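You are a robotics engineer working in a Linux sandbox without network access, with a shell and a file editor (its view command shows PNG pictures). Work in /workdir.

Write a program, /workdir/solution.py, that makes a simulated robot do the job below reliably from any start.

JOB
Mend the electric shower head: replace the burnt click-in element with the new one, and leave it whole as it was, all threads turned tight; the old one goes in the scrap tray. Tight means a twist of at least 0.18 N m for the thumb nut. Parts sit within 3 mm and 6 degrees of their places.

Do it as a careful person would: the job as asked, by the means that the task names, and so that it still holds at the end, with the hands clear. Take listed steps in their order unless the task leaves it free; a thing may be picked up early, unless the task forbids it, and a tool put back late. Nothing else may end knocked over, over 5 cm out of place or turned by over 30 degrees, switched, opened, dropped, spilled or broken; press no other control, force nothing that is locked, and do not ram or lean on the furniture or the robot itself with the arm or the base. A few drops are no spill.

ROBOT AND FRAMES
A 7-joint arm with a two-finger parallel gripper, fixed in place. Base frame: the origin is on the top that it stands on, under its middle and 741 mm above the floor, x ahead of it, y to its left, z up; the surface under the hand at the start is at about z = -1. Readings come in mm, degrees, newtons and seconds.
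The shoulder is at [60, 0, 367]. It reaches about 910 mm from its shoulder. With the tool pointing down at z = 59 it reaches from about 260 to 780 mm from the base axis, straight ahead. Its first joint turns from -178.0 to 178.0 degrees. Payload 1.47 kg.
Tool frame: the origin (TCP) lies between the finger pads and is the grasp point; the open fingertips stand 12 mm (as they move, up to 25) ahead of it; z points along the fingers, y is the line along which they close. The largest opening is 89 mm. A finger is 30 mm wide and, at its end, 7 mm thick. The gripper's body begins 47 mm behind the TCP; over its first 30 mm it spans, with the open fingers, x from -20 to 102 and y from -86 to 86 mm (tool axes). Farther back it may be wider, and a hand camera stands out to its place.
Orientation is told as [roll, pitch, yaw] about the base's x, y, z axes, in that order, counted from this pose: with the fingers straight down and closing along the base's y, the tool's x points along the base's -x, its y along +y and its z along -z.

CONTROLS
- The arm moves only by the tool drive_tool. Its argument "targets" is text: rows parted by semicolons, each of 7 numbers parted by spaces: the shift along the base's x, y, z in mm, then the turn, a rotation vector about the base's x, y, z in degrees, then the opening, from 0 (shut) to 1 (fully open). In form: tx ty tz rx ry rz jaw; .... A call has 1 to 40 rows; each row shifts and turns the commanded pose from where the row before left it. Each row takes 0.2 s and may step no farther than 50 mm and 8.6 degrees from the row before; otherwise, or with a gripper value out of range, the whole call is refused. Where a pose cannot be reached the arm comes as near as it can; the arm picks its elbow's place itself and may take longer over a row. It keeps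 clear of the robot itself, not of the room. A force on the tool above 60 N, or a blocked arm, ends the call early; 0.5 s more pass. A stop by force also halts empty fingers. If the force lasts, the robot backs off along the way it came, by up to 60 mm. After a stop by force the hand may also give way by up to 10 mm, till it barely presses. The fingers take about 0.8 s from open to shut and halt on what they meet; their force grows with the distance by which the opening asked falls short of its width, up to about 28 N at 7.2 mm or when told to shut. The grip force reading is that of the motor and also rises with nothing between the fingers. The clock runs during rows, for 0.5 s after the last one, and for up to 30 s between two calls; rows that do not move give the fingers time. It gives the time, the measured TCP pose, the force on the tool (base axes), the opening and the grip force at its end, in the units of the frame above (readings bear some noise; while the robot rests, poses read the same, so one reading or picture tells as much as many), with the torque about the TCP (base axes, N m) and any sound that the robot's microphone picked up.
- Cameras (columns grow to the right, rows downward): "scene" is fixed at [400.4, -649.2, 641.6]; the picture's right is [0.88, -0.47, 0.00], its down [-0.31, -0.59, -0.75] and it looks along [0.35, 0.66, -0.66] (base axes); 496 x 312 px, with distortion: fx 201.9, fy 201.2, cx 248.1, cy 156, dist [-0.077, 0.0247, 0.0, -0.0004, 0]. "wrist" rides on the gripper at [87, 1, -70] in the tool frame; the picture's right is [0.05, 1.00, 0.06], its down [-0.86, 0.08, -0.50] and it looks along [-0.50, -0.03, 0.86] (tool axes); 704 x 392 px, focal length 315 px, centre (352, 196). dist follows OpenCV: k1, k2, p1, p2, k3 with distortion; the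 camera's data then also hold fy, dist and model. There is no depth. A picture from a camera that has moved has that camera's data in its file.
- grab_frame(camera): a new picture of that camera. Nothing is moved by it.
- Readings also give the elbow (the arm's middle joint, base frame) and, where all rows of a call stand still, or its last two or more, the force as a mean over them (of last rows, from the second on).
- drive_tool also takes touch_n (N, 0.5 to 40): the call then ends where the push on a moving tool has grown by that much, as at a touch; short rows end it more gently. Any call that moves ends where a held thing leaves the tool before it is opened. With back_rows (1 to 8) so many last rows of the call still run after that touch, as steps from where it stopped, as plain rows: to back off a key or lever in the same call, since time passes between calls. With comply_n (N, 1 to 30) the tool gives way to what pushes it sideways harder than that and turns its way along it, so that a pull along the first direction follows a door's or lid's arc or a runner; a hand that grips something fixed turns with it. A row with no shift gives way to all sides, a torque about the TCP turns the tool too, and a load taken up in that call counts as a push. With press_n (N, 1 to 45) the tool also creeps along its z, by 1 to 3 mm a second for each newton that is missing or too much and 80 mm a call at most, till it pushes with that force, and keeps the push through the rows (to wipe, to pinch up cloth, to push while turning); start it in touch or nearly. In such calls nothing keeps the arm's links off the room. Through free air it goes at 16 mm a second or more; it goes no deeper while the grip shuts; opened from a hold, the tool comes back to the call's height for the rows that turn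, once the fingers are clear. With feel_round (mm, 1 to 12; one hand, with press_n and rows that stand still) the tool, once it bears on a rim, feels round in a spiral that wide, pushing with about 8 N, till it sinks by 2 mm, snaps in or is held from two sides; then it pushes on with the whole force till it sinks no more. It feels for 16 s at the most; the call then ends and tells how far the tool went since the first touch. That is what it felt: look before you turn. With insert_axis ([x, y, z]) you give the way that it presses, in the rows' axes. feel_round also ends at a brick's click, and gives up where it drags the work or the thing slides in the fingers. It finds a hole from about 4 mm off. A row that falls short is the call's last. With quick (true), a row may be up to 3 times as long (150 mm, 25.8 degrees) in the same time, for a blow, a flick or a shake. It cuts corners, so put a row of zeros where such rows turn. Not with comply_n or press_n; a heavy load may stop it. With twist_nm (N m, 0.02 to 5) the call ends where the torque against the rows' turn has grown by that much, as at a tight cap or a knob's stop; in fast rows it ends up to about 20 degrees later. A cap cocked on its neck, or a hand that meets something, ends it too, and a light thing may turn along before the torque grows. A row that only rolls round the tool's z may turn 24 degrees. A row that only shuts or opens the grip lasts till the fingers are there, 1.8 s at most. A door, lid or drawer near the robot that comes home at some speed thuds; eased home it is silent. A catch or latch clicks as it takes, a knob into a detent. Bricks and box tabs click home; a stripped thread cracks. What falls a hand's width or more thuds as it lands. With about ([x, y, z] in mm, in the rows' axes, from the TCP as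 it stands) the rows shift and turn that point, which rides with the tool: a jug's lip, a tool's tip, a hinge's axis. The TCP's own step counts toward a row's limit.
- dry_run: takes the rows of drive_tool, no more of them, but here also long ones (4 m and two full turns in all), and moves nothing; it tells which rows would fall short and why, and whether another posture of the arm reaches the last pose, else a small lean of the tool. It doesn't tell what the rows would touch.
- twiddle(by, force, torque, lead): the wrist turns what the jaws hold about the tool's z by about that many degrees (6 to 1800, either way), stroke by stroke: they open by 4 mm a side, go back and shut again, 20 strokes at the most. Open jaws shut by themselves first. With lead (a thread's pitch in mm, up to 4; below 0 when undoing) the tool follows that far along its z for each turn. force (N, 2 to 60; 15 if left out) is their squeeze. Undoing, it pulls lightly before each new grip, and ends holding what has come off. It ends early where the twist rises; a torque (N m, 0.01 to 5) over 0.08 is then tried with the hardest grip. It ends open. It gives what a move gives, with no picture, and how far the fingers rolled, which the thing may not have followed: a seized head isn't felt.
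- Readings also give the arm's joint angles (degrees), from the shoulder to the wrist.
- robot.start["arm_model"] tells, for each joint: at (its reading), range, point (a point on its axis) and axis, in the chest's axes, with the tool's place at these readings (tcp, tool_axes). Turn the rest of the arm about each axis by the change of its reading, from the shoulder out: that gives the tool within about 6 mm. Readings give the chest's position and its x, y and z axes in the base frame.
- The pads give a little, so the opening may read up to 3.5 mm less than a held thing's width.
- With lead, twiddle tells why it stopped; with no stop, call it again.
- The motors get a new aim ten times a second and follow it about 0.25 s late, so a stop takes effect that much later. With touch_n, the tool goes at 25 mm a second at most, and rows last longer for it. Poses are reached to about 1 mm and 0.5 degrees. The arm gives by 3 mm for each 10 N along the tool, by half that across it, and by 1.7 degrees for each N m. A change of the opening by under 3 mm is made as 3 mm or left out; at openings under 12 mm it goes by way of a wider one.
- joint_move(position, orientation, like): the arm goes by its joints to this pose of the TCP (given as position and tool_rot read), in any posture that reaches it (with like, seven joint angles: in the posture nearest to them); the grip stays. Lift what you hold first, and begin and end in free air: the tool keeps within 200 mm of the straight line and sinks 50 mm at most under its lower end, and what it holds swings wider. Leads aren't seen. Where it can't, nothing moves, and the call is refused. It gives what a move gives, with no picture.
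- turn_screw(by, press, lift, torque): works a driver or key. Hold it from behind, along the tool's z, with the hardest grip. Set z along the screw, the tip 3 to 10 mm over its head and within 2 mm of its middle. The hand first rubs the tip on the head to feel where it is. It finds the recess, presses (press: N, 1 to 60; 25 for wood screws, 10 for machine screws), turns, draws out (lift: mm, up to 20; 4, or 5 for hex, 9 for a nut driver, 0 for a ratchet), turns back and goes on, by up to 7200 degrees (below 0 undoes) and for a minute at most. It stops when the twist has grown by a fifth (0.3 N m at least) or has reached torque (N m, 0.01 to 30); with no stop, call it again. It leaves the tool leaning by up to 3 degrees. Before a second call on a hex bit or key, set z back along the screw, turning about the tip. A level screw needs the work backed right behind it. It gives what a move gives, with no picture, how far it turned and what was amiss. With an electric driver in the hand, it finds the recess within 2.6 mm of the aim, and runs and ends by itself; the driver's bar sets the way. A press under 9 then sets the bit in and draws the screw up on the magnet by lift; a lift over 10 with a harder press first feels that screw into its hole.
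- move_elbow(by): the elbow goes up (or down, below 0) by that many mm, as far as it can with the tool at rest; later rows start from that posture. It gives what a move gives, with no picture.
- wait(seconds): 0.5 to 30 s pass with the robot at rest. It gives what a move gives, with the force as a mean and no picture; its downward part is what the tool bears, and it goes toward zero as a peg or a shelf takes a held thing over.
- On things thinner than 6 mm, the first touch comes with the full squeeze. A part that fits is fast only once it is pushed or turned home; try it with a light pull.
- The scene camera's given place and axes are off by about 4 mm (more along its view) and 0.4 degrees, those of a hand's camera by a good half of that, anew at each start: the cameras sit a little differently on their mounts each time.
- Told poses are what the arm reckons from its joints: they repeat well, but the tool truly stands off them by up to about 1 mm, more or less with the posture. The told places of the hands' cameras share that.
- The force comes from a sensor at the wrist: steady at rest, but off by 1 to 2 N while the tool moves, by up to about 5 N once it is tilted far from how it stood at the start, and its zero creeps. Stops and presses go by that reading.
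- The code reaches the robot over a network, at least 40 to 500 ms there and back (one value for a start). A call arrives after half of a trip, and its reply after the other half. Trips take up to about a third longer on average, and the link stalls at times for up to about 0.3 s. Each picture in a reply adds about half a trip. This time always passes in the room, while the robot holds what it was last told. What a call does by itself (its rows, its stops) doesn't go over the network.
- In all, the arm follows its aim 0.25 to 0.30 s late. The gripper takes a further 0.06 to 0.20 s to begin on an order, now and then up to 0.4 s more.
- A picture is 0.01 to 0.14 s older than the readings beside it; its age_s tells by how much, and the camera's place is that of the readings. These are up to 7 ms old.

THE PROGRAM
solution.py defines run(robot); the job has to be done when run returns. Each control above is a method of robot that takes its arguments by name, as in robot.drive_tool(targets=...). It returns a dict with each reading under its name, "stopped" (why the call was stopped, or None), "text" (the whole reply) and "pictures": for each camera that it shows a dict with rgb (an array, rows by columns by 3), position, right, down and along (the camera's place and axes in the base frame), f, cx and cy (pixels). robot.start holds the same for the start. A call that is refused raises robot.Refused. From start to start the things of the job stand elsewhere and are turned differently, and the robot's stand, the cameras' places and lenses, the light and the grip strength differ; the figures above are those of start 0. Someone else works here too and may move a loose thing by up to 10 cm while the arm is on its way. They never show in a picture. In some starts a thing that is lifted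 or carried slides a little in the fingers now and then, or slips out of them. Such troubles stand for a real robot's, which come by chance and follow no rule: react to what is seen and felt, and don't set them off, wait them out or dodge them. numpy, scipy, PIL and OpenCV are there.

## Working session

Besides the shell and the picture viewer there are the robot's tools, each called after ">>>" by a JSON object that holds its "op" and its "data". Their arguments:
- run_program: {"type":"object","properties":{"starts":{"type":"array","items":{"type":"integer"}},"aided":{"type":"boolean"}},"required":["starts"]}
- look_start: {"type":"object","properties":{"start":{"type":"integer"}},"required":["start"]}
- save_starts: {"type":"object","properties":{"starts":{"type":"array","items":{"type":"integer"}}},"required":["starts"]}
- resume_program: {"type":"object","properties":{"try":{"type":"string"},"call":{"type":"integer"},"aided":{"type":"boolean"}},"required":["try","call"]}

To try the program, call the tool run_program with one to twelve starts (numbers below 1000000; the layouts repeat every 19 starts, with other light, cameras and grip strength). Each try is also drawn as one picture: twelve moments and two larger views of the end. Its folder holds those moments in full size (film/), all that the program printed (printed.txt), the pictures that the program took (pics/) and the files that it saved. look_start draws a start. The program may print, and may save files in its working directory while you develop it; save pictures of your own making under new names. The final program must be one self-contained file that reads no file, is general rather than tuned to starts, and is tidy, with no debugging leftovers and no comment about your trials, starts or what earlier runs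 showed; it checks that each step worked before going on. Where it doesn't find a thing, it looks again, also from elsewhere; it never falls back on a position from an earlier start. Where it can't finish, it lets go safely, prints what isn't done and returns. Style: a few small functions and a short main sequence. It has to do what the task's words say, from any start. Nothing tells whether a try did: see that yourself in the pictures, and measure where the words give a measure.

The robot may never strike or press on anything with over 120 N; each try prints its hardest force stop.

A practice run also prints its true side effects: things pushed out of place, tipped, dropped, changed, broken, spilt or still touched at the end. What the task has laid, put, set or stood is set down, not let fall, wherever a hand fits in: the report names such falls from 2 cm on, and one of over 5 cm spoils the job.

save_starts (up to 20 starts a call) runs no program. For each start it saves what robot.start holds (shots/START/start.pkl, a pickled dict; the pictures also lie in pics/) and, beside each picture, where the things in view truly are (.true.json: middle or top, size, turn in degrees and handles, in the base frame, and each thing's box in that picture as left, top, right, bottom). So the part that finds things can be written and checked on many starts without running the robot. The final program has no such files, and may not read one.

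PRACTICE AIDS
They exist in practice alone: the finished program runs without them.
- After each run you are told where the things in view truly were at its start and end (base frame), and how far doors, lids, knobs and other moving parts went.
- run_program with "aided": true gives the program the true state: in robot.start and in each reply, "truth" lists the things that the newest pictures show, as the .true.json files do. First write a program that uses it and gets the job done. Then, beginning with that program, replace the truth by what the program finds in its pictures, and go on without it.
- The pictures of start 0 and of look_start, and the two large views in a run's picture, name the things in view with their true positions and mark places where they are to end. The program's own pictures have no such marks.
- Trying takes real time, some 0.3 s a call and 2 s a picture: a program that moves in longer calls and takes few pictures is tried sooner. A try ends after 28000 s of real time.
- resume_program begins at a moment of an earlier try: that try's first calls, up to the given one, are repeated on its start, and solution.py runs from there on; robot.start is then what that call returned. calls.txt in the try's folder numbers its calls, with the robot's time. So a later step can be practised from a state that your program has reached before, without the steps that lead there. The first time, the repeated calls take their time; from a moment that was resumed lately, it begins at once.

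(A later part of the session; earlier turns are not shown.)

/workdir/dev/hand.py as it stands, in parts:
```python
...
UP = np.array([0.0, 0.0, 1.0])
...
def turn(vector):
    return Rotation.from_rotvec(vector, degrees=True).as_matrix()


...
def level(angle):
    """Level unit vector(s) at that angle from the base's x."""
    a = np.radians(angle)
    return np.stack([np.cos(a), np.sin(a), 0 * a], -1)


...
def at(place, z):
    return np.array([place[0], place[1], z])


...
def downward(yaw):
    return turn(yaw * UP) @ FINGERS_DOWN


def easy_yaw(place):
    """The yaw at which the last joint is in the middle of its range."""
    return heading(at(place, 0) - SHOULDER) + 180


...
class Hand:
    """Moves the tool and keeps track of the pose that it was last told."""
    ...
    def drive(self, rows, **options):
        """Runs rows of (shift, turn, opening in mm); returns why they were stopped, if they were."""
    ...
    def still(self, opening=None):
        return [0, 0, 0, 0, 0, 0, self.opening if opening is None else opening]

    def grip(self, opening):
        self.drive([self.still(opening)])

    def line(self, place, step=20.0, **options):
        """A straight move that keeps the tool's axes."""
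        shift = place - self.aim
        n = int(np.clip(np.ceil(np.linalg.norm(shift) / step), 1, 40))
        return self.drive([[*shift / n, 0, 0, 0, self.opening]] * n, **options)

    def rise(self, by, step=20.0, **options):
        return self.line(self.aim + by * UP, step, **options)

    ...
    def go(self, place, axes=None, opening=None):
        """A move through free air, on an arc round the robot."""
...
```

>>> {"op": "resume_program", "data": {"try": "011_start0", "call": 257, "aided": true}}

```text
start 0: the program ran to its end; ended at 501 s after 51 calls; force stops 0; side effects: sh burnt is still touched; picture: runs/019_start0/film.png
truly, at the start (base frame, mm): spray plate middle [458.0, 193.0, 113.0], turned 14.0 degrees; new element middle [572.0, -3.0, 12.0], turned -66.0 degrees; thumb nut middle [475.0, 124.0, 108.0], turned 142.0 degrees; thumb nut middle [518.0, 274.0, 108.0], turned 14.0 degrees; thumb nut middle [367.0, 237.0, 108.0], turned -135.0 degrees; scrap tray top [270.0, 131.0, 3.0], turned 17.0 degrees; leaflet middle [485.0, 507.0, 129.0], turned 20.0 degrees; scrap tray middle [270.0, 131.0, 14.0], turned 17.0 degrees
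truly, at the end (base frame, mm): coil spacer middle [691.0, 180.0, 4.0], turned 14.0 degrees; heating chamber middle [530.0, -111.0, 34.0], turned 14.0 degrees; strainer disc middle [690.0, 19.0, 6.0], turned 10.0 degrees; flow restrictor middle [540.0, 69.0, 8.0], turned 14.0 degrees; spray plate middle [405.0, -49.0, 19.0], turned 14.0 degrees; new element middle [572.0, -3.0, 12.0], turned -66.0 degrees; thumb nut middle [659.0, 109.0, 10.0], turned -38.0 degrees; thumb nut middle [599.0, 149.0, 10.0], turned 80.0 degrees; thumb nut middle [600.0, 79.0, 10.0], turned 22.0 degrees; burnt click-in element middle [454.0, 212.0, 60.0], turned 14.0 degrees; scrap tray top [270.0, 131.0, 3.0], turned 17.0 degrees; scrap tray middle [270.0, 131.0, 14.0], turned 17.0 degrees; leaflet middle [485.0, 507.0, 129.0], turned 20.0 degrees
.08, -0.02, 0.01] w 23.2 j3 29.2 j7 10.5 stopped in row 5: the force on the tool changed by 
up t 479.9 p [454.0, 211.5, 92.9] d [ 0.5 -0.2  0.9] rot [-0.1, 0.2, -141.0] F [0.1, -0.5, -0.4] T [0.08, 0.01, 0.0] w 23.2 j3 30.3 j7 9.6  
--- 0 0 90
touch t 484.7 p [454.0, 212.0, 85.3] d [0.5 0.3 0. ] rot [0.1, -0.1, -75.9] F [0.1, -0.6, 0.2] T [0.07, 0.01, 0.0] w 23.2 j3 39.9 j7 -46.4 stopped in row 10: the force on the tool changed b 
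more t 486.3 p [454.2, 212.0, 85.3] d [0.7 0.3 0. ] rot [0.1, 0.0, -75.9] F [0.0, -0.5, 0.3] T [0.07, 0.0, 0.0] w 23.2 j3 39.9 j7 -46.4 stopped in row 5: the force on the tool changed by 
up t 487.6 p [453.6, 211.7, 91.8] d [ 0.1  0.  -0.2] rot [0.1, -0.1, -75.9] F [-0.1, -0.6, -0.3] T [0.08, -0.03, 0.0] w 23.2 j3 41.1 j7 -47.3  
touch t 493.1 p [453.9, 211.0, 84.5] d [ 0.4 -0.7  0. ] rot [0.2, 0.2, -166.0] F [-0.9, -1.0, 0.3] T [0.08, 0.01, 0.0] w 23.2 j3 22.3 j7 31.2 stopped in row 10: the force on the tool changed b 
push t 493.9 p [453.3, 211.3, 83.7] d [-0.2 -0.4  0.2] rot [0.2, 0.2, -166.0] F [-1.8, -0.9, 1.4] T [0.08, 0.05, 0.01] w 23.2 j3 22.2 j7 31.2  
push t 494.6 p [452.9, 212.0, 83.2] d [-0.6  0.3  0.7] rot [0.2, 0.1, -165.9] F [-3.2, -1.1, 2.8] T [0.1, 0.1, -0.01] w 23.2 j3 22.2 j7 31.2  
push t 495.4 p [452.5, 211.9, 80.4] d [-1.   0.2 -1.1] rot [0.2, -0.1, -166.0] F [-3.4, -0.8, 0.2] T [0.07, 0.1, 0.0] w 23.2 j3 21.9 j7 31.5  
push t 496.1 p [452.4, 211.8, 80.0] d [-1.1  0.1 -0.5] rot [0.1, 0.1, -165.9] F [-2.5, 0.0, 0.0] T [0.09, 0.07, 0.0] w 23.2 j3 21.8 j7 31.6  
push t 496.9 p [452.4, 212.1, 79.0] d [-1.1  0.4 -0.5] rot [0.2, 0.0, -166.0] F [-3.8, -1.3, 2.0] T [0.07, 0.12, -0.01] w 23.2 j3 21.7 j7 31.7  
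push t 497.7 p [452.3, 212.0, 79.0] d [-1.2  0.3  0.5] rot [0.1, 0.0, -165.9] F [-3.7, -0.8, 3.4] T [0.1, 0.13, -0.01] w 23.2 j3 21.7 j7 31.6  
push t 498.4 p [452.3, 212.0, 78.9] d [-1.2  0.3  1.4] rot [0.2, 0.0, -165.9] F [-4.6, -1.2, 6.0] T [0.07, 0.16, -0.01] w 23.2 j3 21.7 j7 31.7  
push t 499.2 p [452.3, 212.0, 78.9] d [-1.2  0.3  2.4] rot [0.2, 0.0, -166.0] F [-5.5, -1.6, 8.3] T [0.04, 0.18, -0.01] w 23.2 j3 21.7 j7 31.7  
push t 500.0 p [452.3, 212.0, 78.9] d [-1.2  0.3  3.4] rot [0.2, 0.0, -166.0] F [-5.5, -1.6, 8.4] T [0.03, 0.18, -0.02] w 23.2 j3 21.7 j7 31.7  
push t 500.7 p [452.4, 212.1, 78.8] d [-1.1  0.4  4.3] rot [0.2, 0.0, -166.0] F [-6.6, -2.2, 10.8] T [0.02, 0.2, -0.02] w 23.2 j3 21.7 j7 31.7  
     truth in burnt click-in element [454.0, 212.0, 60.0] [28.0, 28.0, 50.0] 14.0 0 [35.0, 85.0]
```

```bash
cd /workdir && head -36 runs/019_start0/printed.txt | cut -c1-135 | grep -v '^up'
```

```text
grip t 428.4 p [280.0, 130.6, 47.2] d [-0.4 -0.3  0.2] rot [0.3, -0.1, -166.1] F [-0.3, -0.5, 0.4] T [0.06, -0.04, -0.01] w 23.2 j3 -4.
--- 0 0 0
touch t 437.8 p [452.6, 211.8, 79.0] d [-0.7  0.2  0. ] rot [0.0, -0.3, -166.0] F [-0.8, -0.4, 0.3] T [0.06, -0.03, 0.0] w 23.2 j3 25.0
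more t 439.0 p [452.6, 211.8, 78.9] d [-0.7  0.2  0. ] rot [0.0, -0.3, -166.0] F [-0.6, -0.5, 0.5] T [0.06, -0.05, 0.0] w 23.2 j3 25.0 
--- 0 1.5 0
touch t 444.7 p [452.9, 212.7, 83.3] d [ 0.1 -0.3  0. ] rot [0.0, -0.3, -166.0] F [-0.2, -0.5, -0.1] T [0.01, -0.04, -0.01] w 23.2 j3 2
more t 446.0 p [452.9, 212.7, 83.3] d [ 0.1 -0.3  0. ] rot [0.0, -0.3, -166.0] F [-0.3, -0.7, 0.1] T [0.05, -0.03, -0.01] w 23.2 j3 25.
--- 0 3 0
touch t 450.9 p [452.8, 215.4, 85.0] d [0.2 0.8 0. ] rot [0.0, -0.3, -166.0] F [-0.2, -0.5, 0.5] T [0.06, -0.02, 0.0] w 23.2 j3 25.6 j7
more t 452.5 p [452.6, 214.6, 85.2] d [0. 0. 0.] rot [0.0, -0.3, -166.0] F [-0.1, -0.5, 0.7] T [0.06, 0.0, 0.0] w 23.2 j3 25.5 j7 32.9 
--- 2 0 0
touch t 457.7 p [456.1, 212.8, 84.9] d [0.8 0.8 0. ] rot [0.0, -0.3, -166.0] F [-0.3, -0.4, 0.5] T [0.06, -0.04, -0.01] w 23.2 j3 25.3 
more t 459.3 p [456.3, 212.6, 84.9] d [1.  0.6 0. ] rot [0.0, -0.1, -166.0] F [-0.2, -0.5, 0.3] T [0.06, -0.03, -0.01] w 23.2 j3 25.3 j
--- 0 0 8
touch t 464.0 p [453.5, 211.7, 84.5] d [0.1 0.1 0. ] rot [0.0, -0.1, -158.0] F [-0.5, -0.5, 0.1] T [0.06, -0.04, 0.0] w 23.2 j3 26.5 j7
more t 465.7 p [453.2, 212.0, 83.9] d [-0.2  0.4  0. ] rot [0.0, -0.1, -158.0] F [-0.4, -0.3, 0.4] T [0.07, -0.01, 0.0] w 23.2 j3 26.4 
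--- 0 0 16
touch t 470.6 p [454.0, 211.5, 85.0] d [ 0.7 -0.1  0. ] rot [0.0, -0.1, -149.7] F [-0.1, -0.5, 0.5] T [0.09, -0.04, 0.0] w 23.2 j3 27.9
more t 472.1 p [454.2, 211.7, 85.0] d [0.9 0.1 0. ] rot [0.0, -0.1, -149.7] F [-0.2, -0.5, 0.4] T [0.08, -0.04, 0.0] w 23.2 j3 27.8 j7 
--- 0 0 25
touch t 477.0 p [454.4, 211.6, 84.8] d [ 0.9 -0.1  0. ] rot [-0.1, 0.2, -141.0] F [-0.1, -0.5, 0.5] T [0.06, 0.01, 0.0] w 23.2 j3 29.2 
more t 478.6 p [454.3, 211.6, 84.8] d [ 0.8 -0.1  0. ] rot [-0.1, 0.2, -141.0] F [0.0, -0.5, 0.5] T [0.08, -0.02, 0.01] w 23.2 j3 29.2 
--- 0 0 90
touch t 484.7 p [454.0, 212.0, 85.3] d [0.5 0.3 0. ] rot [0.1, -0.1, -75.9] F [0.1, -0.6, 0.2] T [0.07, 0.01, 0.0] w 23.2 j3 39.9 j7 -4
more t 486.3 p [454.2, 212.0, 85.3] d [0.7 0.3 0. ] rot [0.1, 0.0, -75.9] F [0.0, -0.5, 0.3] T [0.07, 0.0, 0.0] w 23.2 j3 39.9 j7 -46.4
touch t 493.1 p [453.9, 211.0, 84.5] d [ 0.4 -0.7  0. ] rot [0.2, 0.2, -166.0] F [-0.9, -1.0, 0.3] T [0.08, 0.01, 0.0] w 23.2 j3 22.3 j
push t 493.9 p [453.3, 211.3, 83.7] d [-0.2 -0.4  0.2] rot [0.2, 0.2, -166.0] F [-1.8, -0.9, 1.4] T [0.08, 0.05, 0.01] w 23.2 j3 22.2 j
push t 494.6 p [452.9, 212.0, 83.2] d [-0.6  0.3  0.7] rot [0.2, 0.1, -165.9] F [-3.2, -1.1, 2.8] T [0.1, 0.1, -0.01] w 23.2 j3 22.2 j7
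```

```bash
cd /workdir && cat > dev/dbg.py <<'EOF'

import pickle, sys, time as _time
np.set_printoptions(suppress=True,precision=2,linewidth=170)
sys.stdout=open('log.txt','w',1)
LOG=print
def show(h,tag=''):
    r=h.now
    print(tag,'t',r['time'],'p',*r['position'],'d',*(h.place-h.aim).round(1),'rot',*r['tool_rot'],'F',*r['wrist_force'],'T',*r['wrist_torque'],'w',r['width'],'j7',round(r['joint angles'][6]),(r['stopped'] or '')[:250].replace('the force on the tool changed by as much as was asked; the commanded pose now lies on the row','TOUCH'),r.get('heard',''))
NPIC=[0]
def SAVE(h,r,tag,mount=None,*names):
    p=dict(r['pictures']['wrist']); p['tool']=(h.place,h.axes); p['width']=h.width; p['truth']=r.get('truth'); p['mount']=np.zeros(6) if mount is None else mount
    NPIC[0]+=1
    pickle.dump(p,open('v%03d_%s.pkl'%(NPIC[0],tag.replace(' ','_')),'wb'))
    for t in r.get('truth') or []:
        if any(n in t['name'] for n in names): print('     truth',tag,*t.values())
def tr(h,tag,*names):
    r=h.robot.grab_frame(camera='wrist'); SAVE(h,r,tag,h.mount,*names)
    return [t for t in r.get('truth') or [] if any(n in t['name'] for n in names)]
EOF
cat > dev/e3.py <<'EOF'
C=np.array([453.3,211.6,0]); Y=194
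def run(robot):
    h=Hand(robot); h.mount=np.array([1.21,1.76,2.99,0.07,0.05,0.31]); T=-0.8; h.opening=0
    h.line(at(C,92),2)
    for dx,dy,a in ((0,3,0),(2.5,-2,5)):
        p=C+dx*level(14)+dy*level(104)
        h.go(at(p,92),downward(Y+a)); print('---',dx,dy,a)
        h.rise(-16,1,touch_n=2); show(h,'touch')
        h.drive([h.still()]*2,press_n=8,feel_round=5); show(h,'feel'); print(h.now['text'][-400:]); tr(h,'in','burnt')
        h.line(at(h.aim,92),2); show(h,'up')
    for dx,dy,a in ((0,0,25),(0,1,-25)):
        p=C+dx*level(14)+dy*level(104)
        h.go(at(p,92),downward(Y+a)); print('---',dx,dy,a)
        h.rise(-16,1,touch_n=2); show(h,'touch')
        h.drive([[0,0,0,0,0,-np.sign(a)*1.5,0]]*33,press_n=5,twist_nm=0.05); show(h,'turn'); tr(h,'in','burnt')
        h.drive([h.still()]*5,press_n=8); show(h,'press'); tr(h,'in','burnt')
        h.line(at(h.aim,92),2); show(h,'up')
    y=tr(h,'in','burnt')[0]['yaw']
    h.go(at(C+1.3*level(104),92),turn((14-y)*UP)@h.axes); print('--- comply')
    h.rise(-16,1,comply_n=1.5); show(h,'comply'); tr(h,'in','burnt')
    for f in (12,16,20,25,30,35):
        h.drive([h.still()]*5,press_n=f); show(h,'press %d'%f)
    tr(h,'in','burnt')
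    h.drive([h.still()]*2); show(h,'still')
EOF
cat dev/hand.py dev/view.py dev/head.py dev/dbg.py dev/e3.py > solution.py
```

```text
(no output)
```

>>> {"op": "resume_program", "data": {"try": "019_start0", "call": 266, "aided": true}}

```text
start 0: the program ran to its end; ended at 508 s after 38 calls; force stops 0; side effects: sh burnt is still touched; picture: runs/020_start0/film.png
truly, at the start (base frame, mm): spray plate middle [458.0, 193.0, 113.0], turned 14.0 degrees; new element middle [572.0, -3.0, 12.0], turned -66.0 degrees; thumb nut middle [475.0, 124.0, 108.0], turned 142.0 degrees; thumb nut middle [518.0, 274.0, 108.0], turned 14.0 degrees; thumb nut middle [367.0, 237.0, 108.0], turned -135.0 degrees; scrap tray top [270.0, 131.0, 3.0], turned 17.0 degrees; leaflet middle [485.0, 507.0, 129.0], turned 20.0 degrees; scrap tray middle [270.0, 131.0, 14.0], turned 17.0 degrees
truly, at the end (base frame, mm): coil spacer middle [691.0, 180.0, 4.0], turned 14.0 degrees; heating chamber middle [530.0, -111.0, 34.0], turned 14.0 degrees; strainer disc middle [690.0, 19.0, 6.0], turned 10.0 degrees; flow restrictor middle [540.0, 69.0, 8.0], turned 14.0 degrees; spray plate middle [405.0, -49.0, 19.0], turned 14.0 degrees; new element middle [572.0, -3.0, 12.0], turned -66.0 degrees; thumb nut middle [659.0, 109.0, 10.0], turned -38.0 degrees; thumb nut middle [599.0, 149.0, 10.0], turned 80.0 degrees; thumb nut middle [600.0, 79.0, 10.0], turned 22.0 degrees; burnt click-in element middle [453.0, 211.0, 59.0], turned 14.0 degrees; scrap tray top [270.0, 131.0, 3.0], turned 17.0 degrees; scrap tray middle [270.0, 131.0, 14.0], turned 17.0 degrees; leaflet middle [485.0, 507.0, 129.0], turned 20.0 degrees
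```

```bash
cd /workdir && cat runs/020*/log.txt; sed -n '255,270p' runs/019*/calls.txt | cut -c1-150
```

```text
--- 0 3 0
touch t 444.9 p 453.9 214.3 85.0 d 1.1 -0.2 0.0 rot -0.1 0.2 -166.0 F -0.3 -0.4 0.4 T 0.05 -0.04 0.0 w 23.2 j7 33 stopped in row 9: TOUCH's line, as far along as the tool got 
feel t 451.4 p 451.9 211.2 79.0 d 0.0 0.0 0.0 rot -0.2 0.3 -166.0 F -0.5 -0.6 1.9 T 0.06 -0.01 0.0 w 23.2 j7 34 stopped in row 2: it sank and bears again, or is held from two sides; the commanded pose is now the measured one 
s: [1.3, 26.7, 24.3, 132.9, -26.4, 24.4, 33.5]
elbow: [234.1, 25.1, 607.1]
joints allow a turn about the tool's z of: [210.0, -230.0]
the tool went since the first touch: [-3.1, -3.1, -6.0]
chest position: [0.1, 0.1, 366.7]
chest axes: [[1.0, 0.0, 0.0], [0.0, 1.0, 0.0], [0.0, 0.0, 1.0]]
stopped in row 2: it sank and bears again, or is held from two sides; the commanded pose is now the measured one
     truth in burnt click-in element [453.0, 211.0, 60.0] [28.0, 28.0, 50.0] 14.0 1 [35.0, 85.0]
up t 453.4 p 451.8 211.5 92.6 d -0.1 0.3 0.6 rot -0.2 0.4 -166.0 F -0.2 -0.5 -0.2 T 0.06 -0.03 0.0 w 23.2 j7 32  
--- 2.5 -2 5
touch t 457.5 p 457.9 210.7 85.1 d 1.5 0.4 0.0 rot -0.2 0.4 -161.0 F -0.1 -0.6 0.5 T 0.09 -0.02 0.0 w 23.2 j7 28 stopped in row 10: TOUCH's line, as far along as the tool got 
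feel t 466.5 p 464.9 207.1 85.1 d 0.0 0.0 0.0 rot 0.2 0.5 -162.4 F 0.3 -1.8 8.1 T 0.01 0.0 0.01 w 23.2 j7 28  
rce: [-1.15, 1.02, 7.83]
wrist_torque: [0.01, 0.0, 0.01]
width: 23.2
gripper_force: 28.2
joint angles: [0.3, 26.8, 24.6, 131.1, -25.9, 26.0, 28.5]
elbow: [234.9, 22.9, 607.1]
joints allow a turn about the tool's z of: [210.0, -230.0]
the tool went since the first touch: [6.0, -4.2, -0.1]
chest position: [0.1, 0.1, 366.7]
chest axes: [[1.0, 0.0, 0.0001], [0.0, 1.0, 0.0001], [-0.0001, -0.0001, 1.0]]
     truth in burnt click-in element [466.0, 207.0, 66.0] [28.0, 28.0, 50.0] 17.0 1 [41.0, 91.0]
up t 467.9 p 462.7 206.4 88.2 d -2.2 -0.7 -3.8 rot 0.2 0.5 -162.4 F -0.1 -0.5 -0.1 T 0.07 -0.01 0.0 w 23.2 j7 28  
--- 0 0 25
touch t 470.8 p 451.6 211.4 84.9 d 0.9 0.6 0.0 rot -0.3 -0.2 -141.0 F -0.2 -0.5 0.4 T 0.07 -0.03 0.0 w 23.2 j7 10 stopped in row 6: TOUCH's line, as far along as the tool got 
turn t 475.7 p 451.7 211.4 78.8 d 0.0 0.0 0.0 rot -0.3 0.0 -168.8 F 1.0 0.3 1.0 T 0.06 -0.07 0.01 w 23.2 j7 34 stopped in row 21: the torque grew by the amount asked; the commanded pose is now the measured one 
     truth in burnt click-in element [453.0, 211.0, 60.0] [28.0, 28.0, 50.0] 11.0 0 [35.0, 85.0]
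press t 477.4 p 452.4 211.7 78.8 d 0.0 0.0 0.0 rot -0.3 0.0 -168.8 F -1.1 -0.8 7.3 T 0.03 0.02 0.01 w 23.2 j7 34  
     truth in burnt click-in element [454.0, 211.0, 60.0] [28.0, 28.0, 50.0] 11.0 0 [35.0, 85.0]
up t 480.2 p 451.5 211.4 88.3 d -0.9 -0.3 -3.7 rot -0.3 0.0 -168.8 F 0.0 -0.5 -0.4 T 0.07 0.0 0.0 w 23.2 j7 33  
--- 0 1 -25
touch t 483.1 p 451.6 212.6 85.1 d 0.2 0.1 0.0 rot -0.4 -0.1 169.3 F -0.3 -0.5 0.5 T 0.06 -0.05 0.0 w 23.2 j7 52 stopped in row 6: TOUCH's line, as far along as the tool got 
turn t 488.7 p 452.3 212.0 78.8 d 0.0 0.0 0.0 rot -0.2 -0.4 -163.9 F -0.1 -1.7 0.7 T 0.04 -0.05 -0.01 w 23.2 j7 30 stopped in row 20: the torque grew by the amount asked; the commanded pose is now the measured one 
     truth in burnt click-in element [453.0, 211.0, 60.0] [28.0, 28.0, 50.0] 16.0 0 [35.0, 85.0]
press t 490.4 p 452.7 212.1 78.7 d 0.0 0.0 0.0 rot -0.2 -0.4 -164.0 F -1.8 -2.4 5.5 T 0.02 0.03 -0.02 w 23.2 j7 30  
     truth in burnt click-in element [454.0, 212.0, 60.0] [28.0, 28.0, 50.0] 16.0 0 [35.0, 85.0]
up t 492.4 p 452.2 211.9 89.3 d -0.5 -0.2 -2.7 rot -0.3 -0.4 -163.9 F 0.0 -0.5 -0.4 T 0.07 -0.01 0.0 w 23.2 j7 28  
     truth in burnt click-in element [453.0, 212.0, 70.0] [28.0, 28.0, 50.0] 16.0 0 [45.0, 95.0]
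--- comply
comply t 497.0 p 452.5 212.1 78.6 d 0.0 0.0 0.0 rot -0.2 -0.1 -165.8 F -2.9 -2.8 11.7 T 0.0 0.08 0.0 w 23.2 j7 31  
     truth in burnt click-in element [454.0, 212.0, 60.0] [28.0, 28.0, 50.0] 14.0 0 [34.0, 85.0]
press 12 t 498.7 p 452.5 212.1 78.6 d 0.0 0.0 0.0 rot -0.2 -0.1 -165.8 F -2.9 -2.8 11.8 T 0.01 0.08 0.0 w 23.2 j7 31  
press 16 t 500.2 p 451.9 211.9 77.6 d 0.0 0.0 0.0 rot 0.0 -0.1 -165.8 F -4.6 -3.7 16.7 T -0.13 0.08 -0.01 w 23.2 j7 32  snap
press 20 t 501.8 p 451.9 211.9 77.6 d 0.0 0.0 0.0 rot 0.0 -0.1 -165.8 F -5.5 -4.4 19.2 T -0.12 0.11 -0.01 w 23.2 j7 32  
press 25 t 503.4 p 451.9 211.9 77.6 d 0.0 0.0 0.0 rot 0.0 -0.1 -165.8 F -7.5 -5.5 24.3 T -0.14 0.16 -0.02 w 23.2 j7 32  
press 30 t 504.9 p 451.9 212.0 77.6 d 0.0 0.0 0.0 rot 0.0 -0.1 -165.8 F -9.5 -6.6 29.3 T -0.15 0.19 -0.02 w 23.2 j7 32  
press 35 t 506.5 p 451.9 212.0 77.6 d 0.0 0.0 0.0 rot 0.0 -0.1 -165.8 F -11.5 -7.7 34.5 T -0.16 0.22 -0.03 w 23.2 j7 32  
     truth in burnt click-in element [453.0, 211.0, 59.0] [28.0, 28.0, 50.0] 14.0 0 [34.0, 84.0]
still t 507.5 p 451.9 212.0 77.6 d 0.0 0.0 0.0 rot 0.0 -0.1 -165.8 F -11.4 -7.8 34.5 T -0.15 0.23 -0.03 w 23.2 j7 32  
255 419.5 s drive_tool
256 419.5 s grab_frame
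257 422.7 s drive_tool
258 422.8 s grab_frame
259 425.5 s drive_tool
260 427.2 s drive_tool
261 428.4 s drive_tool
262 430.5 s drive_tool
263 432.8 s drive_tool
264 434.0 s drive_tool
265 437.8 s drive_tool
266 439.0 s drive_tool
267 441.1 s drive_tool
268 441.9 s drive_tool
269 444.7 s drive_tool
270 446.0 s drive_tool
```

```bash
cd /workdir && tail -1 runs/020*/calls.txt && cat > dev/e3.py <<'EOF'
C=np.array([453.1,211.6,0]); Y=194
def run(robot):
    h=Hand(robot); h.mount=np.array([1.21,1.76,2.99,0.07,0.05,0.31]); T=-0.8; h.opening=0
    h.drive([h.still()]*3,press_n=1); show(h,'relax')
    h.grip(40); h.go(at(C,180)); h.go(at(C,180),downward(Y)); show(h,'up')
    for name,pk,z,bot,op,eng in (('spacer',(690.5,180),102.5,76,52,9),('chamber',(530,-110.5),100,33,68,55),('strainer',(690,19.5),122.5,92,55,12),('restrictor',(540,69.5),131,95,45,9),('plate',(400,-30),146,93,50,20)):
        print('=====',name)
        zp=z-bot+T
        h.go(at(pk,200),downward(Y),op); h.go(at(pk,zp+30)); h.line(at(pk,zp),5,touch_n=4); h.grip(0); show(h,'grip'); tr(h,name+'_grip',name)
        h.line(at(pk,200)); h.go(at(C,200))
        for dx,dy in ((3.5,0),(0,2),(0,0)):
            p=C+dx*level(14)+dy*level(104); print('---',dx,dy)
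            h.go(at(p,z+eng+6)); h.go(at(p,z+eng+5)); h.line(at(p,z-3),2,touch_n=4,comply_n=1.5); show(h,'down %.1f'%(h.place[2]-z))
            if h.place[2]>z+1.5:
                h.drive([h.still()]*2,press_n=8,feel_round=5); show(h,'feel %.1f'%(h.place[2]-z))
            tr(h,name+'_in',name)
            if dx or dy: h.line(at(h.aim,z+eng+6),5)
        h.grip(op); h.line(at(C,200)); tr(h,name+'_done',name)
EOF
cat dev/hand.py dev/view.py dev/head.py dev/dbg.py dev/e3.py > solution.py
```

```text
304 507.5 s drive_tool
```

>>> {"op": "resume_program", "data": {"try": "020_start0", "call": 304, "aided": true}}

```text
start 0: the program ran to its end; ended at 747 s after 132 calls; force stops 0; side effects: none; picture: runs/021_start0/film.png
truly, at the start (base frame, mm): spray plate middle [458.0, 193.0, 113.0], turned 14.0 degrees; new element middle [572.0, -3.0, 12.0], turned -66.0 degrees; thumb nut middle [475.0, 124.0, 108.0], turned 142.0 degrees; thumb nut middle [518.0, 274.0, 108.0], turned 14.0 degrees; thumb nut middle [367.0, 237.0, 108.0], turned -135.0 degrees; scrap tray top [270.0, 131.0, 3.0], turned 17.0 degrees; leaflet middle [485.0, 507.0, 129.0], turned 20.0 degrees; scrap tray middle [270.0, 131.0, 14.0], turned 17.0 degrees
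truly, at the end (base frame, mm): spray plate middle [459.0, 193.0, 113.0], turned 14.0 degrees; new element middle [572.0, -3.0, 12.0], turned -66.0 degrees; thumb nut middle [659.0, 109.0, 10.0], turned -38.0 degrees; thumb nut middle [599.0, 149.0, 10.0], turned 80.0 degrees; thumb nut middle [600.0, 79.0, 10.0], turned 22.0 degrees; scrap tray top [270.0, 131.0, 3.0], turned 17.0 degrees; scrap tray middle [270.0, 131.0, 14.0], turned 17.0 degrees; leaflet middle [485.0, 507.0, 129.0], turned 20.0 degrees
```

```bash
cd /workdir && cut -c1-190 runs/021*/log.txt
```

```text
relax t 508.8 p 452.2 211.8 77.8 d 0.0 0.0 0.0 rot -0.1 0.0 -165.8 F 3.4 0.6 -3.7 T 0.03 -0.11 0.0 w 23.2 j7 31  
up t 512.4 p 453.5 211.5 179.8 d 0.3 -0.1 -0.2 rot -0.1 -0.2 -165.7 F 0.0 -0.4 0.0 T 0.05 -0.01 0.0 w 40.0 j7 20  
===== spacer
grip t 519.5 p 690.9 180.4 26.0 d 0.4 0.4 0.3 rot -0.1 -0.2 -166.3 F 0.0 -0.4 0.3 T 0.06 -0.01 0.0 w 38.0 j7 13  
     truth spacer_grip coil spacer [691.0, 180.0, 4.0] [38.0, 38.0, 10.0] 14.0 0 [-1.0, 9.0]
--- 3.5 0
down 7.9 t 527.8 p 457.4 213.8 110.4 d 0.9 1.4 0.0 rot -0.1 -0.2 -166.2 F 0.0 -0.4 0.4 T 0.06 0.0 0.0 w 38.0 j7 28 stopped in row 6: TOUCH's line, as far along as the tool got 
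feel 0.1 t 537.5 p 453.4 212.0 102.6 d 0.0 0.0 0.0 rot -0.1 0.2 -166.2 F -0.2 -0.5 0.7 T 0.05 0.01 0.0 w 38.0 j7 29 stopped in row 2: it sank and bears again, or is held from two sides; the 
     truth spacer_in coil spacer [454.0, 211.0, 81.0] [38.0, 38.0, 10.0] 14.0 0 [76.0, 86.0]
--- 0 2
down 0.1 t 542.6 p 453.1 212.9 102.6 d 0.5 -0.6 -0.0 rot -0.1 0.2 -166.2 F -0.3 -1.4 0.7 T 0.04 -0.03 0.0 w 38.0 j7 29 stopped in row 9: TOUCH's line, as far along as the tool got 
     truth spacer_in coil spacer [453.0, 212.0, 81.0] [38.0, 38.0, 10.0] 14.0 0 [76.0, 86.0]
--- 0 0
down 0.2 t 547.8 p 453.3 212.7 102.7 d 0.2 1.1 -0.0 rot -0.1 0.2 -166.2 F -0.3 -0.5 0.5 T 0.04 -0.02 0.0 w 38.0 j7 29 stopped in row 9: TOUCH's line, as far along as the tool got 
     truth spacer_in coil spacer [454.0, 212.0, 81.0] [38.0, 38.0, 10.0] 14.0 0 [76.0, 86.0]
     truth spacer_done coil spacer [454.0, 212.0, 81.0] [38.0, 38.0, 10.0] 14.0 0 [76.0, 86.0]
===== chamber
grip t 558.1 p 530.2 -109.8 66.0 d 0.2 0.7 -0.2 rot 0.1 0.0 -166.1 F -0.1 -0.4 0.4 T 0.06 -0.01 0.0 w 53.6 j7 -18  
     truth chamber_grip heating chamber [530.0, -111.0, 34.0] [54.0, 54.0, 70.0] 14.0 0 [-1.0, 69.0]
--- 3.5 0
down 7.4 t 570.4 p 457.9 213.5 107.4 d 1.4 1.0 -0.0 rot 0.1 -0.1 -166.1 F -0.3 -0.4 0.6 T 0.04 -0.01 0.0 w 53.6 j7 27 stopped in row 29: TOUCH's line, as far along as the tool got 
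feel 1.7 t 578.8 p 459.1 214.3 101.7 d 0.0 0.0 0.0 rot 0.8 -2.0 -165.9 F -0.2 -0.6 0.3 T 0.06 -0.03 -0.01 w 53.6 j7 27 stopped in row 2: it sank and bears again, or is held from two sides; t
     truth chamber_in heating chamber [457.0, 213.0, 70.0] [54.0, 54.0, 70.0] 14.0 5 [33.0, 108.0]
--- 0 2
down 47.5 t 585.6 p 453.8 213.9 147.5 d 1.2 0.4 0.0 rot 0.9 -1.5 -165.9 F -0.2 -0.4 -0.2 T 0.06 -0.04 0.0 w 53.6 j7 24 stopped in row 8: TOUCH's line, as far along as the tool got 
feel 0.3 t 605.8 p 455.3 213.9 100.3 d 0.0 0.0 0.0 rot 0.6 -1.3 -166.6 F -1.2 -0.8 3.3 T 0.11 -0.05 0.0 w 53.6 j7 28  
     truth chamber_in heating chamber [455.0, 213.0, 68.0] [54.0, 54.0, 70.0] 13.0 1 [33.0, 104.0]
--- 0 0
down -0.1 t 617.5 p 453.1 212.3 99.9 d 0.0 0.7 -0.0 rot 0.5 -1.1 -166.6 F 0.0 -0.2 1.0 T 0.1 -0.06 0.0 w 53.6 j7 27 stopped in row 32: TOUCH's line, as far along as the tool got 
     truth chamber_in heating chamber [452.0, 211.0, 68.0] [54.0, 54.0, 70.0] 13.0 1 [33.0, 103.0]
     truth chamber_done heating chamber [452.0, 211.0, 68.0] [54.0, 54.0, 70.0] 14.0 0 [33.0, 103.0]
===== strainer
grip t 629.3 p 690.7 19.9 30.9 d 0.7 0.4 1.2 rot -0.1 0.3 -166.1 F -0.2 -0.4 2.0 T 0.05 0.01 0.0 w 36.8 j7 -4  
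     truth strainer_grip strainer disc [691.0, 19.0, 6.0] [80.0, 80.0, 12.0] 10.0 0 [-1.0, 12.0]
--- 3.5 0
down 11.5 t 637.5 p 456.9 213.1 134.0 d 0.5 0.6 0.0 rot -0.1 0.2 -166.0 F -0.4 -0.6 0.8 T 0.07 -0.02 0.0 w 36.8 j7 23 stopped in row 6: TOUCH's line, as far along as the tool got 
feel 0.3 t 645.0 p 454.8 210.3 122.8 d 0.0 0.0 0.0 rot -0.1 1.0 -166.1 F -0.2 -0.4 1.4 T 0.06 -0.01 0.0 w 36.8 j7 24 stopped in row 2: it sank and bears again, or is held from two sides; the
     truth strainer_in strainer disc [455.0, 210.0, 98.0] [80.0, 80.0, 12.0] 9.0 0 [91.0, 104.0]
--- 0 2
down 0.1 t 650.5 p 452.7 214.2 122.6 d 0.1 0.7 -0.0 rot -0.1 1.1 -166.1 F 0.0 -0.5 0.6 T 0.06 -0.02 -0.01 w 36.8 j7 25 stopped in row 10: TOUCH's line, as far along as the tool got 
     truth strainer_in strainer disc [453.0, 214.0, 98.0] [80.0, 80.0, 12.0] 9.0 0 [91.0, 104.0]
--- 0 0
down 0.3 t 656.1 p 453.9 212.0 122.8 d 0.8 0.4 -0.0 rot -0.1 1.0 -166.1 F -0.2 -0.2 0.4 T 0.05 -0.04 0.0 w 36.8 j7 24 stopped in row 10: TOUCH's line, as far along as the tool got 
     truth strainer_in strainer disc [454.0, 212.0, 98.0] [80.0, 80.0, 12.0] 9.0 0 [92.0, 104.0]
     truth strainer_done strainer disc [454.0, 212.0, 98.0] [80.0, 80.0, 12.0] 9.0 0 [92.0, 104.0]
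===== restrictor
grip t 665.0 p 540.7 70.5 35.2 d 0.7 1.0 0.0 rot 0.1 0.0 -165.9 F 0.0 -0.4 0.2 T 0.05 0.0 0.0 w 30.0 j7 4  
     truth restrictor_grip flow restrictor [540.0, 69.0, 8.0] [30.0, 30.0, 18.0] 14.0 0 [-1.0, 17.0]
--- 3.5 0
down 7.7 t 672.3 p 457.9 212.9 138.7 d 1.4 0.4 -0.0 rot 0.1 0.0 -165.8 F -0.3 -0.3 0.3 T 0.03 -0.02 0.0 w 30.0 j7 22 stopped in row 6: TOUCH's line, as far along as the tool got 
feel -0.1 t 687.5 p 452.9 213.4 130.9 d 0.0 0.0 0.0 rot 0.1 0.0 -165.8 F -0.3 -0.3 0.3 T 0.03 -0.02 0.0 w 30.0 j7 22 stopped in row 2: it sank and bears again, or is held from two sides; the
     truth restrictor_in flow restrictor [453.0, 213.0, 104.0] [30.0, 30.0, 18.0] 14.0 0 [95.0, 113.0]
--- 0 2
down 0.0 t 693.0 p 453.6 213.9 131.0 d 1.0 0.4 -0.0 rot 0.2 0.0 -165.8 F -0.4 -0.2 0.4 T 0.01 -0.05 0.0 w 30.0 j7 22 stopped in row 9: TOUCH's line, as far along as the tool got 
     truth restrictor_in flow restrictor [453.0, 213.0, 104.0] [30.0, 30.0, 18.0] 14.0 0 [95.0, 113.0]
--- 0 0
down -0.2 t 698.3 p 453.5 211.8 130.8 d 0.4 0.2 0.0 rot 0.1 0.0 -165.8 F -0.4 -0.4 0.3 T 0.04 -0.05 0.0 w 30.0 j7 22 stopped in row 9: TOUCH's line, as far along as the tool got 
     truth restrictor_in flow restrictor [453.0, 211.0, 104.0] [30.0, 30.0, 18.0] 14.0 0 [95.0, 113.0]
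     truth restrictor_done flow restrictor [453.0, 211.0, 104.0] [30.0, 30.0, 18.0] 14.0 0 [95.0, 113.0]
===== plate
grip t 707.2 p 400.0 -30.3 51.9 d 0.0 -0.3 -0.3 rot 0.1 0.0 -166.1 F -0.3 -0.3 -0.1 T 0.03 -0.06 0.0 w 34.0 j7 -15  
     truth plate_grip spray plate [405.0, -50.0, 19.0] [186.0, 168.0, 40.0] 14.0 0 [-1.0, 39.0]
--- 3.5 0
down 12.7 t 716.8 p 457.1 213.0 158.7 d 0.6 0.6 0.0 rot 0.1 0.0 -166.1 F -0.3 -0.3 0.0 T 0.06 -0.04 0.01 w 34.0 j7 20 stopped in row 9: TOUCH's line, as far along as the tool got 
feel -1.4 t 726.9 p 452.7 212.9 144.6 d 0.0 0.0 0.0 rot 0.2 0.4 -166.1 F -0.3 -0.4 0.1 T 0.03 -0.07 0.0 w 34.0 j7 22 stopped in row 2: it sank and bears again, or is held from two sides; the
     truth plate_in spray plate [458.0, 194.0, 113.0] [186.0, 168.0, 40.0] 14.0 0 [93.0, 133.0]
--- 0 2
down 12.4 t 732.6 p 453.7 214.0 158.4 d 1.1 0.4 -0.0 rot 0.2 0.5 -166.2 F -0.3 -0.3 0.6 T 0.02 0.06 0.02 w 34.0 j7 21 stopped in row 9: TOUCH's line, as far along as the tool got 
feel -1.3 t 737.2 p 453.3 212.6 144.7 d 0.0 0.0 0.0 rot 0.2 0.4 -166.2 F -0.2 0.0 0.4 T -0.1 0.0 -0.01 w 34.0 j7 22 stopped in row 2: it sank and bears again, or is held from two sides; the 
     truth plate_in spray plate [459.0, 193.0, 113.0] [186.0, 168.0, 40.0] 14.0 0 [93.0, 133.0]
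--- 0 0
down -1.4 t 744.3 p 453.3 212.1 144.6 d 0.2 0.5 0.0 rot 0.2 0.5 -166.2 F -0.6 -0.1 0.5 T 0.01 -0.04 0.01 w 34.0 j7 21 stopped in row 15: TOUCH's line, as far along as the tool got 
     truth plate_in spray plate [459.0, 193.0, 113.0] [186.0, 168.0, 40.0] 14.0 0 [93.0, 133.0]
     truth plate_done spray plate [459.0, 193.0, 113.0] [186.0, 168.0, 40.0] 14.0 0 [93.0, 133.0]
```

```bash
cd /workdir && tail -1 runs/021*/calls.txt && cat > dev/e3.py <<'EOF'
C=np.array([453.1,211.6,0]); Y=194
def run(robot):
    h=Hand(robot); h.mount=np.array([1.21,1.76,2.99,0.07,0.05,0.31]); T=-0.8
    for k,(pk,a) in enumerate((((600,79.5),-90),((659.5,109.5),30),((599.5,149.5),150))):
        print('=====',a)
        S=C+89.7*level(14+a); ey=easy_yaw(S)
        h.go(at(pk,200),downward(easy_yaw(pk)),40); h.go(at(pk,55)); h.line(at(pk,28.6),5,touch_n=4); h.grip(0); show(h,'grip'); tr(h,'nut_grip')
        h.line(at(pk,175)); h.go(at(S,175),downward(ey+132))
        for dx,dy in (((3.5,0),(0,2),(0,0)),((0,0),),((1.5,0),))[k]:
            p=S+dx*level(14)+dy*level(104); print('---',dx,dy)
            h.go(at(p,143)); h.line(at(p,124),2,touch_n=3,comply_n=1.5); show(h,'down')
            if k==0:
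                h.drive([h.still()]*2,press_n=6,feel_round=4); show(h,'feel')
                if dx or dy: h.line(at(h.aim,143),5)
        tr(h,'nut_in','nut')
        for s in range(12):
            opt=dict(press_n=3) if s==0 else {}
            st=h.drive([[0,0,0 if s==0 else -24/360,0,0,-24,0]]*11,twist_nm=0.1,**opt); show(h,'stroke')
            if st: break
            if s==0:
                h.rise(2); show(h,'pull'); h.line(at(h.aim,h.place[2]))
            h.drive([h.still(36)]+[[0,0,0,0,0,24,36]]*11+[h.still(0)]); show(h,'back')
        for tq in (0.2,0.3,0.45,0.7,1.0)[:(2,3,5)[k]]:
            h.drive([h.still(36)]+[[0,0,0,0,0,15,36]]*4+[h.still(0)]); show(h,'back')
            h.drive([[0,0,0,0,0,-2,0]]*30,twist_nm=tq); show(h,'tight %.2f'%tq)
        h.grip(40); h.line(at(S,200)); tr(h,'nut_done','nut')
EOF
cat dev/hand.py dev/view.py dev/head.py dev/dbg.py dev/e3.py > solution.py
```

```text
436 746.8 s grab_frame
```

>>> {"op": "resume_program", "data": {"try": "021_start0", "call": 436, "aided": true}}

```text
start 0: the program ran to its end; ended at 1061 s after 106 calls; force stops 0; side effects: none; picture: runs/022_start0/film.png
truly, at the start (base frame, mm): spray plate middle [458.0, 193.0, 113.0], turned 14.0 degrees; new element middle [572.0, -3.0, 12.0], turned -66.0 degrees; thumb nut middle [475.0, 124.0, 108.0], turned 142.0 degrees; thumb nut middle [518.0, 274.0, 108.0], turned 14.0 degrees; thumb nut middle [367.0, 237.0, 108.0], turned -135.0 degrees; scrap tray top [270.0, 131.0, 3.0], turned 17.0 degrees; leaflet middle [485.0, 507.0, 129.0], turned 20.0 degrees; scrap tray middle [270.0, 131.0, 14.0], turned 17.0 degrees
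truly, at the end (base frame, mm): heating chamber middle [455.0, 213.0, 69.0], turned 10.0 degrees; spray plate middle [478.0, 203.0, 118.0], turned 10.0 degrees; new element middle [572.0, -3.0, 12.0], turned -66.0 degrees; thumb nut middle [536.0, 256.0, 122.0], turned 72.0 degrees; thumb nut middle [367.0, 237.0, 108.0], turned 170.0 degrees; thumb nut middle [475.0, 124.0, 108.0], turned -144.0 degrees; scrap tray top [270.0, 131.0, 3.0], turned 17.0 degrees; scrap tray middle [270.0, 131.0, 14.0], turned 17.0 degrees; leaflet middle [485.0, 507.0, 129.0], turned 20.0 degrees
```

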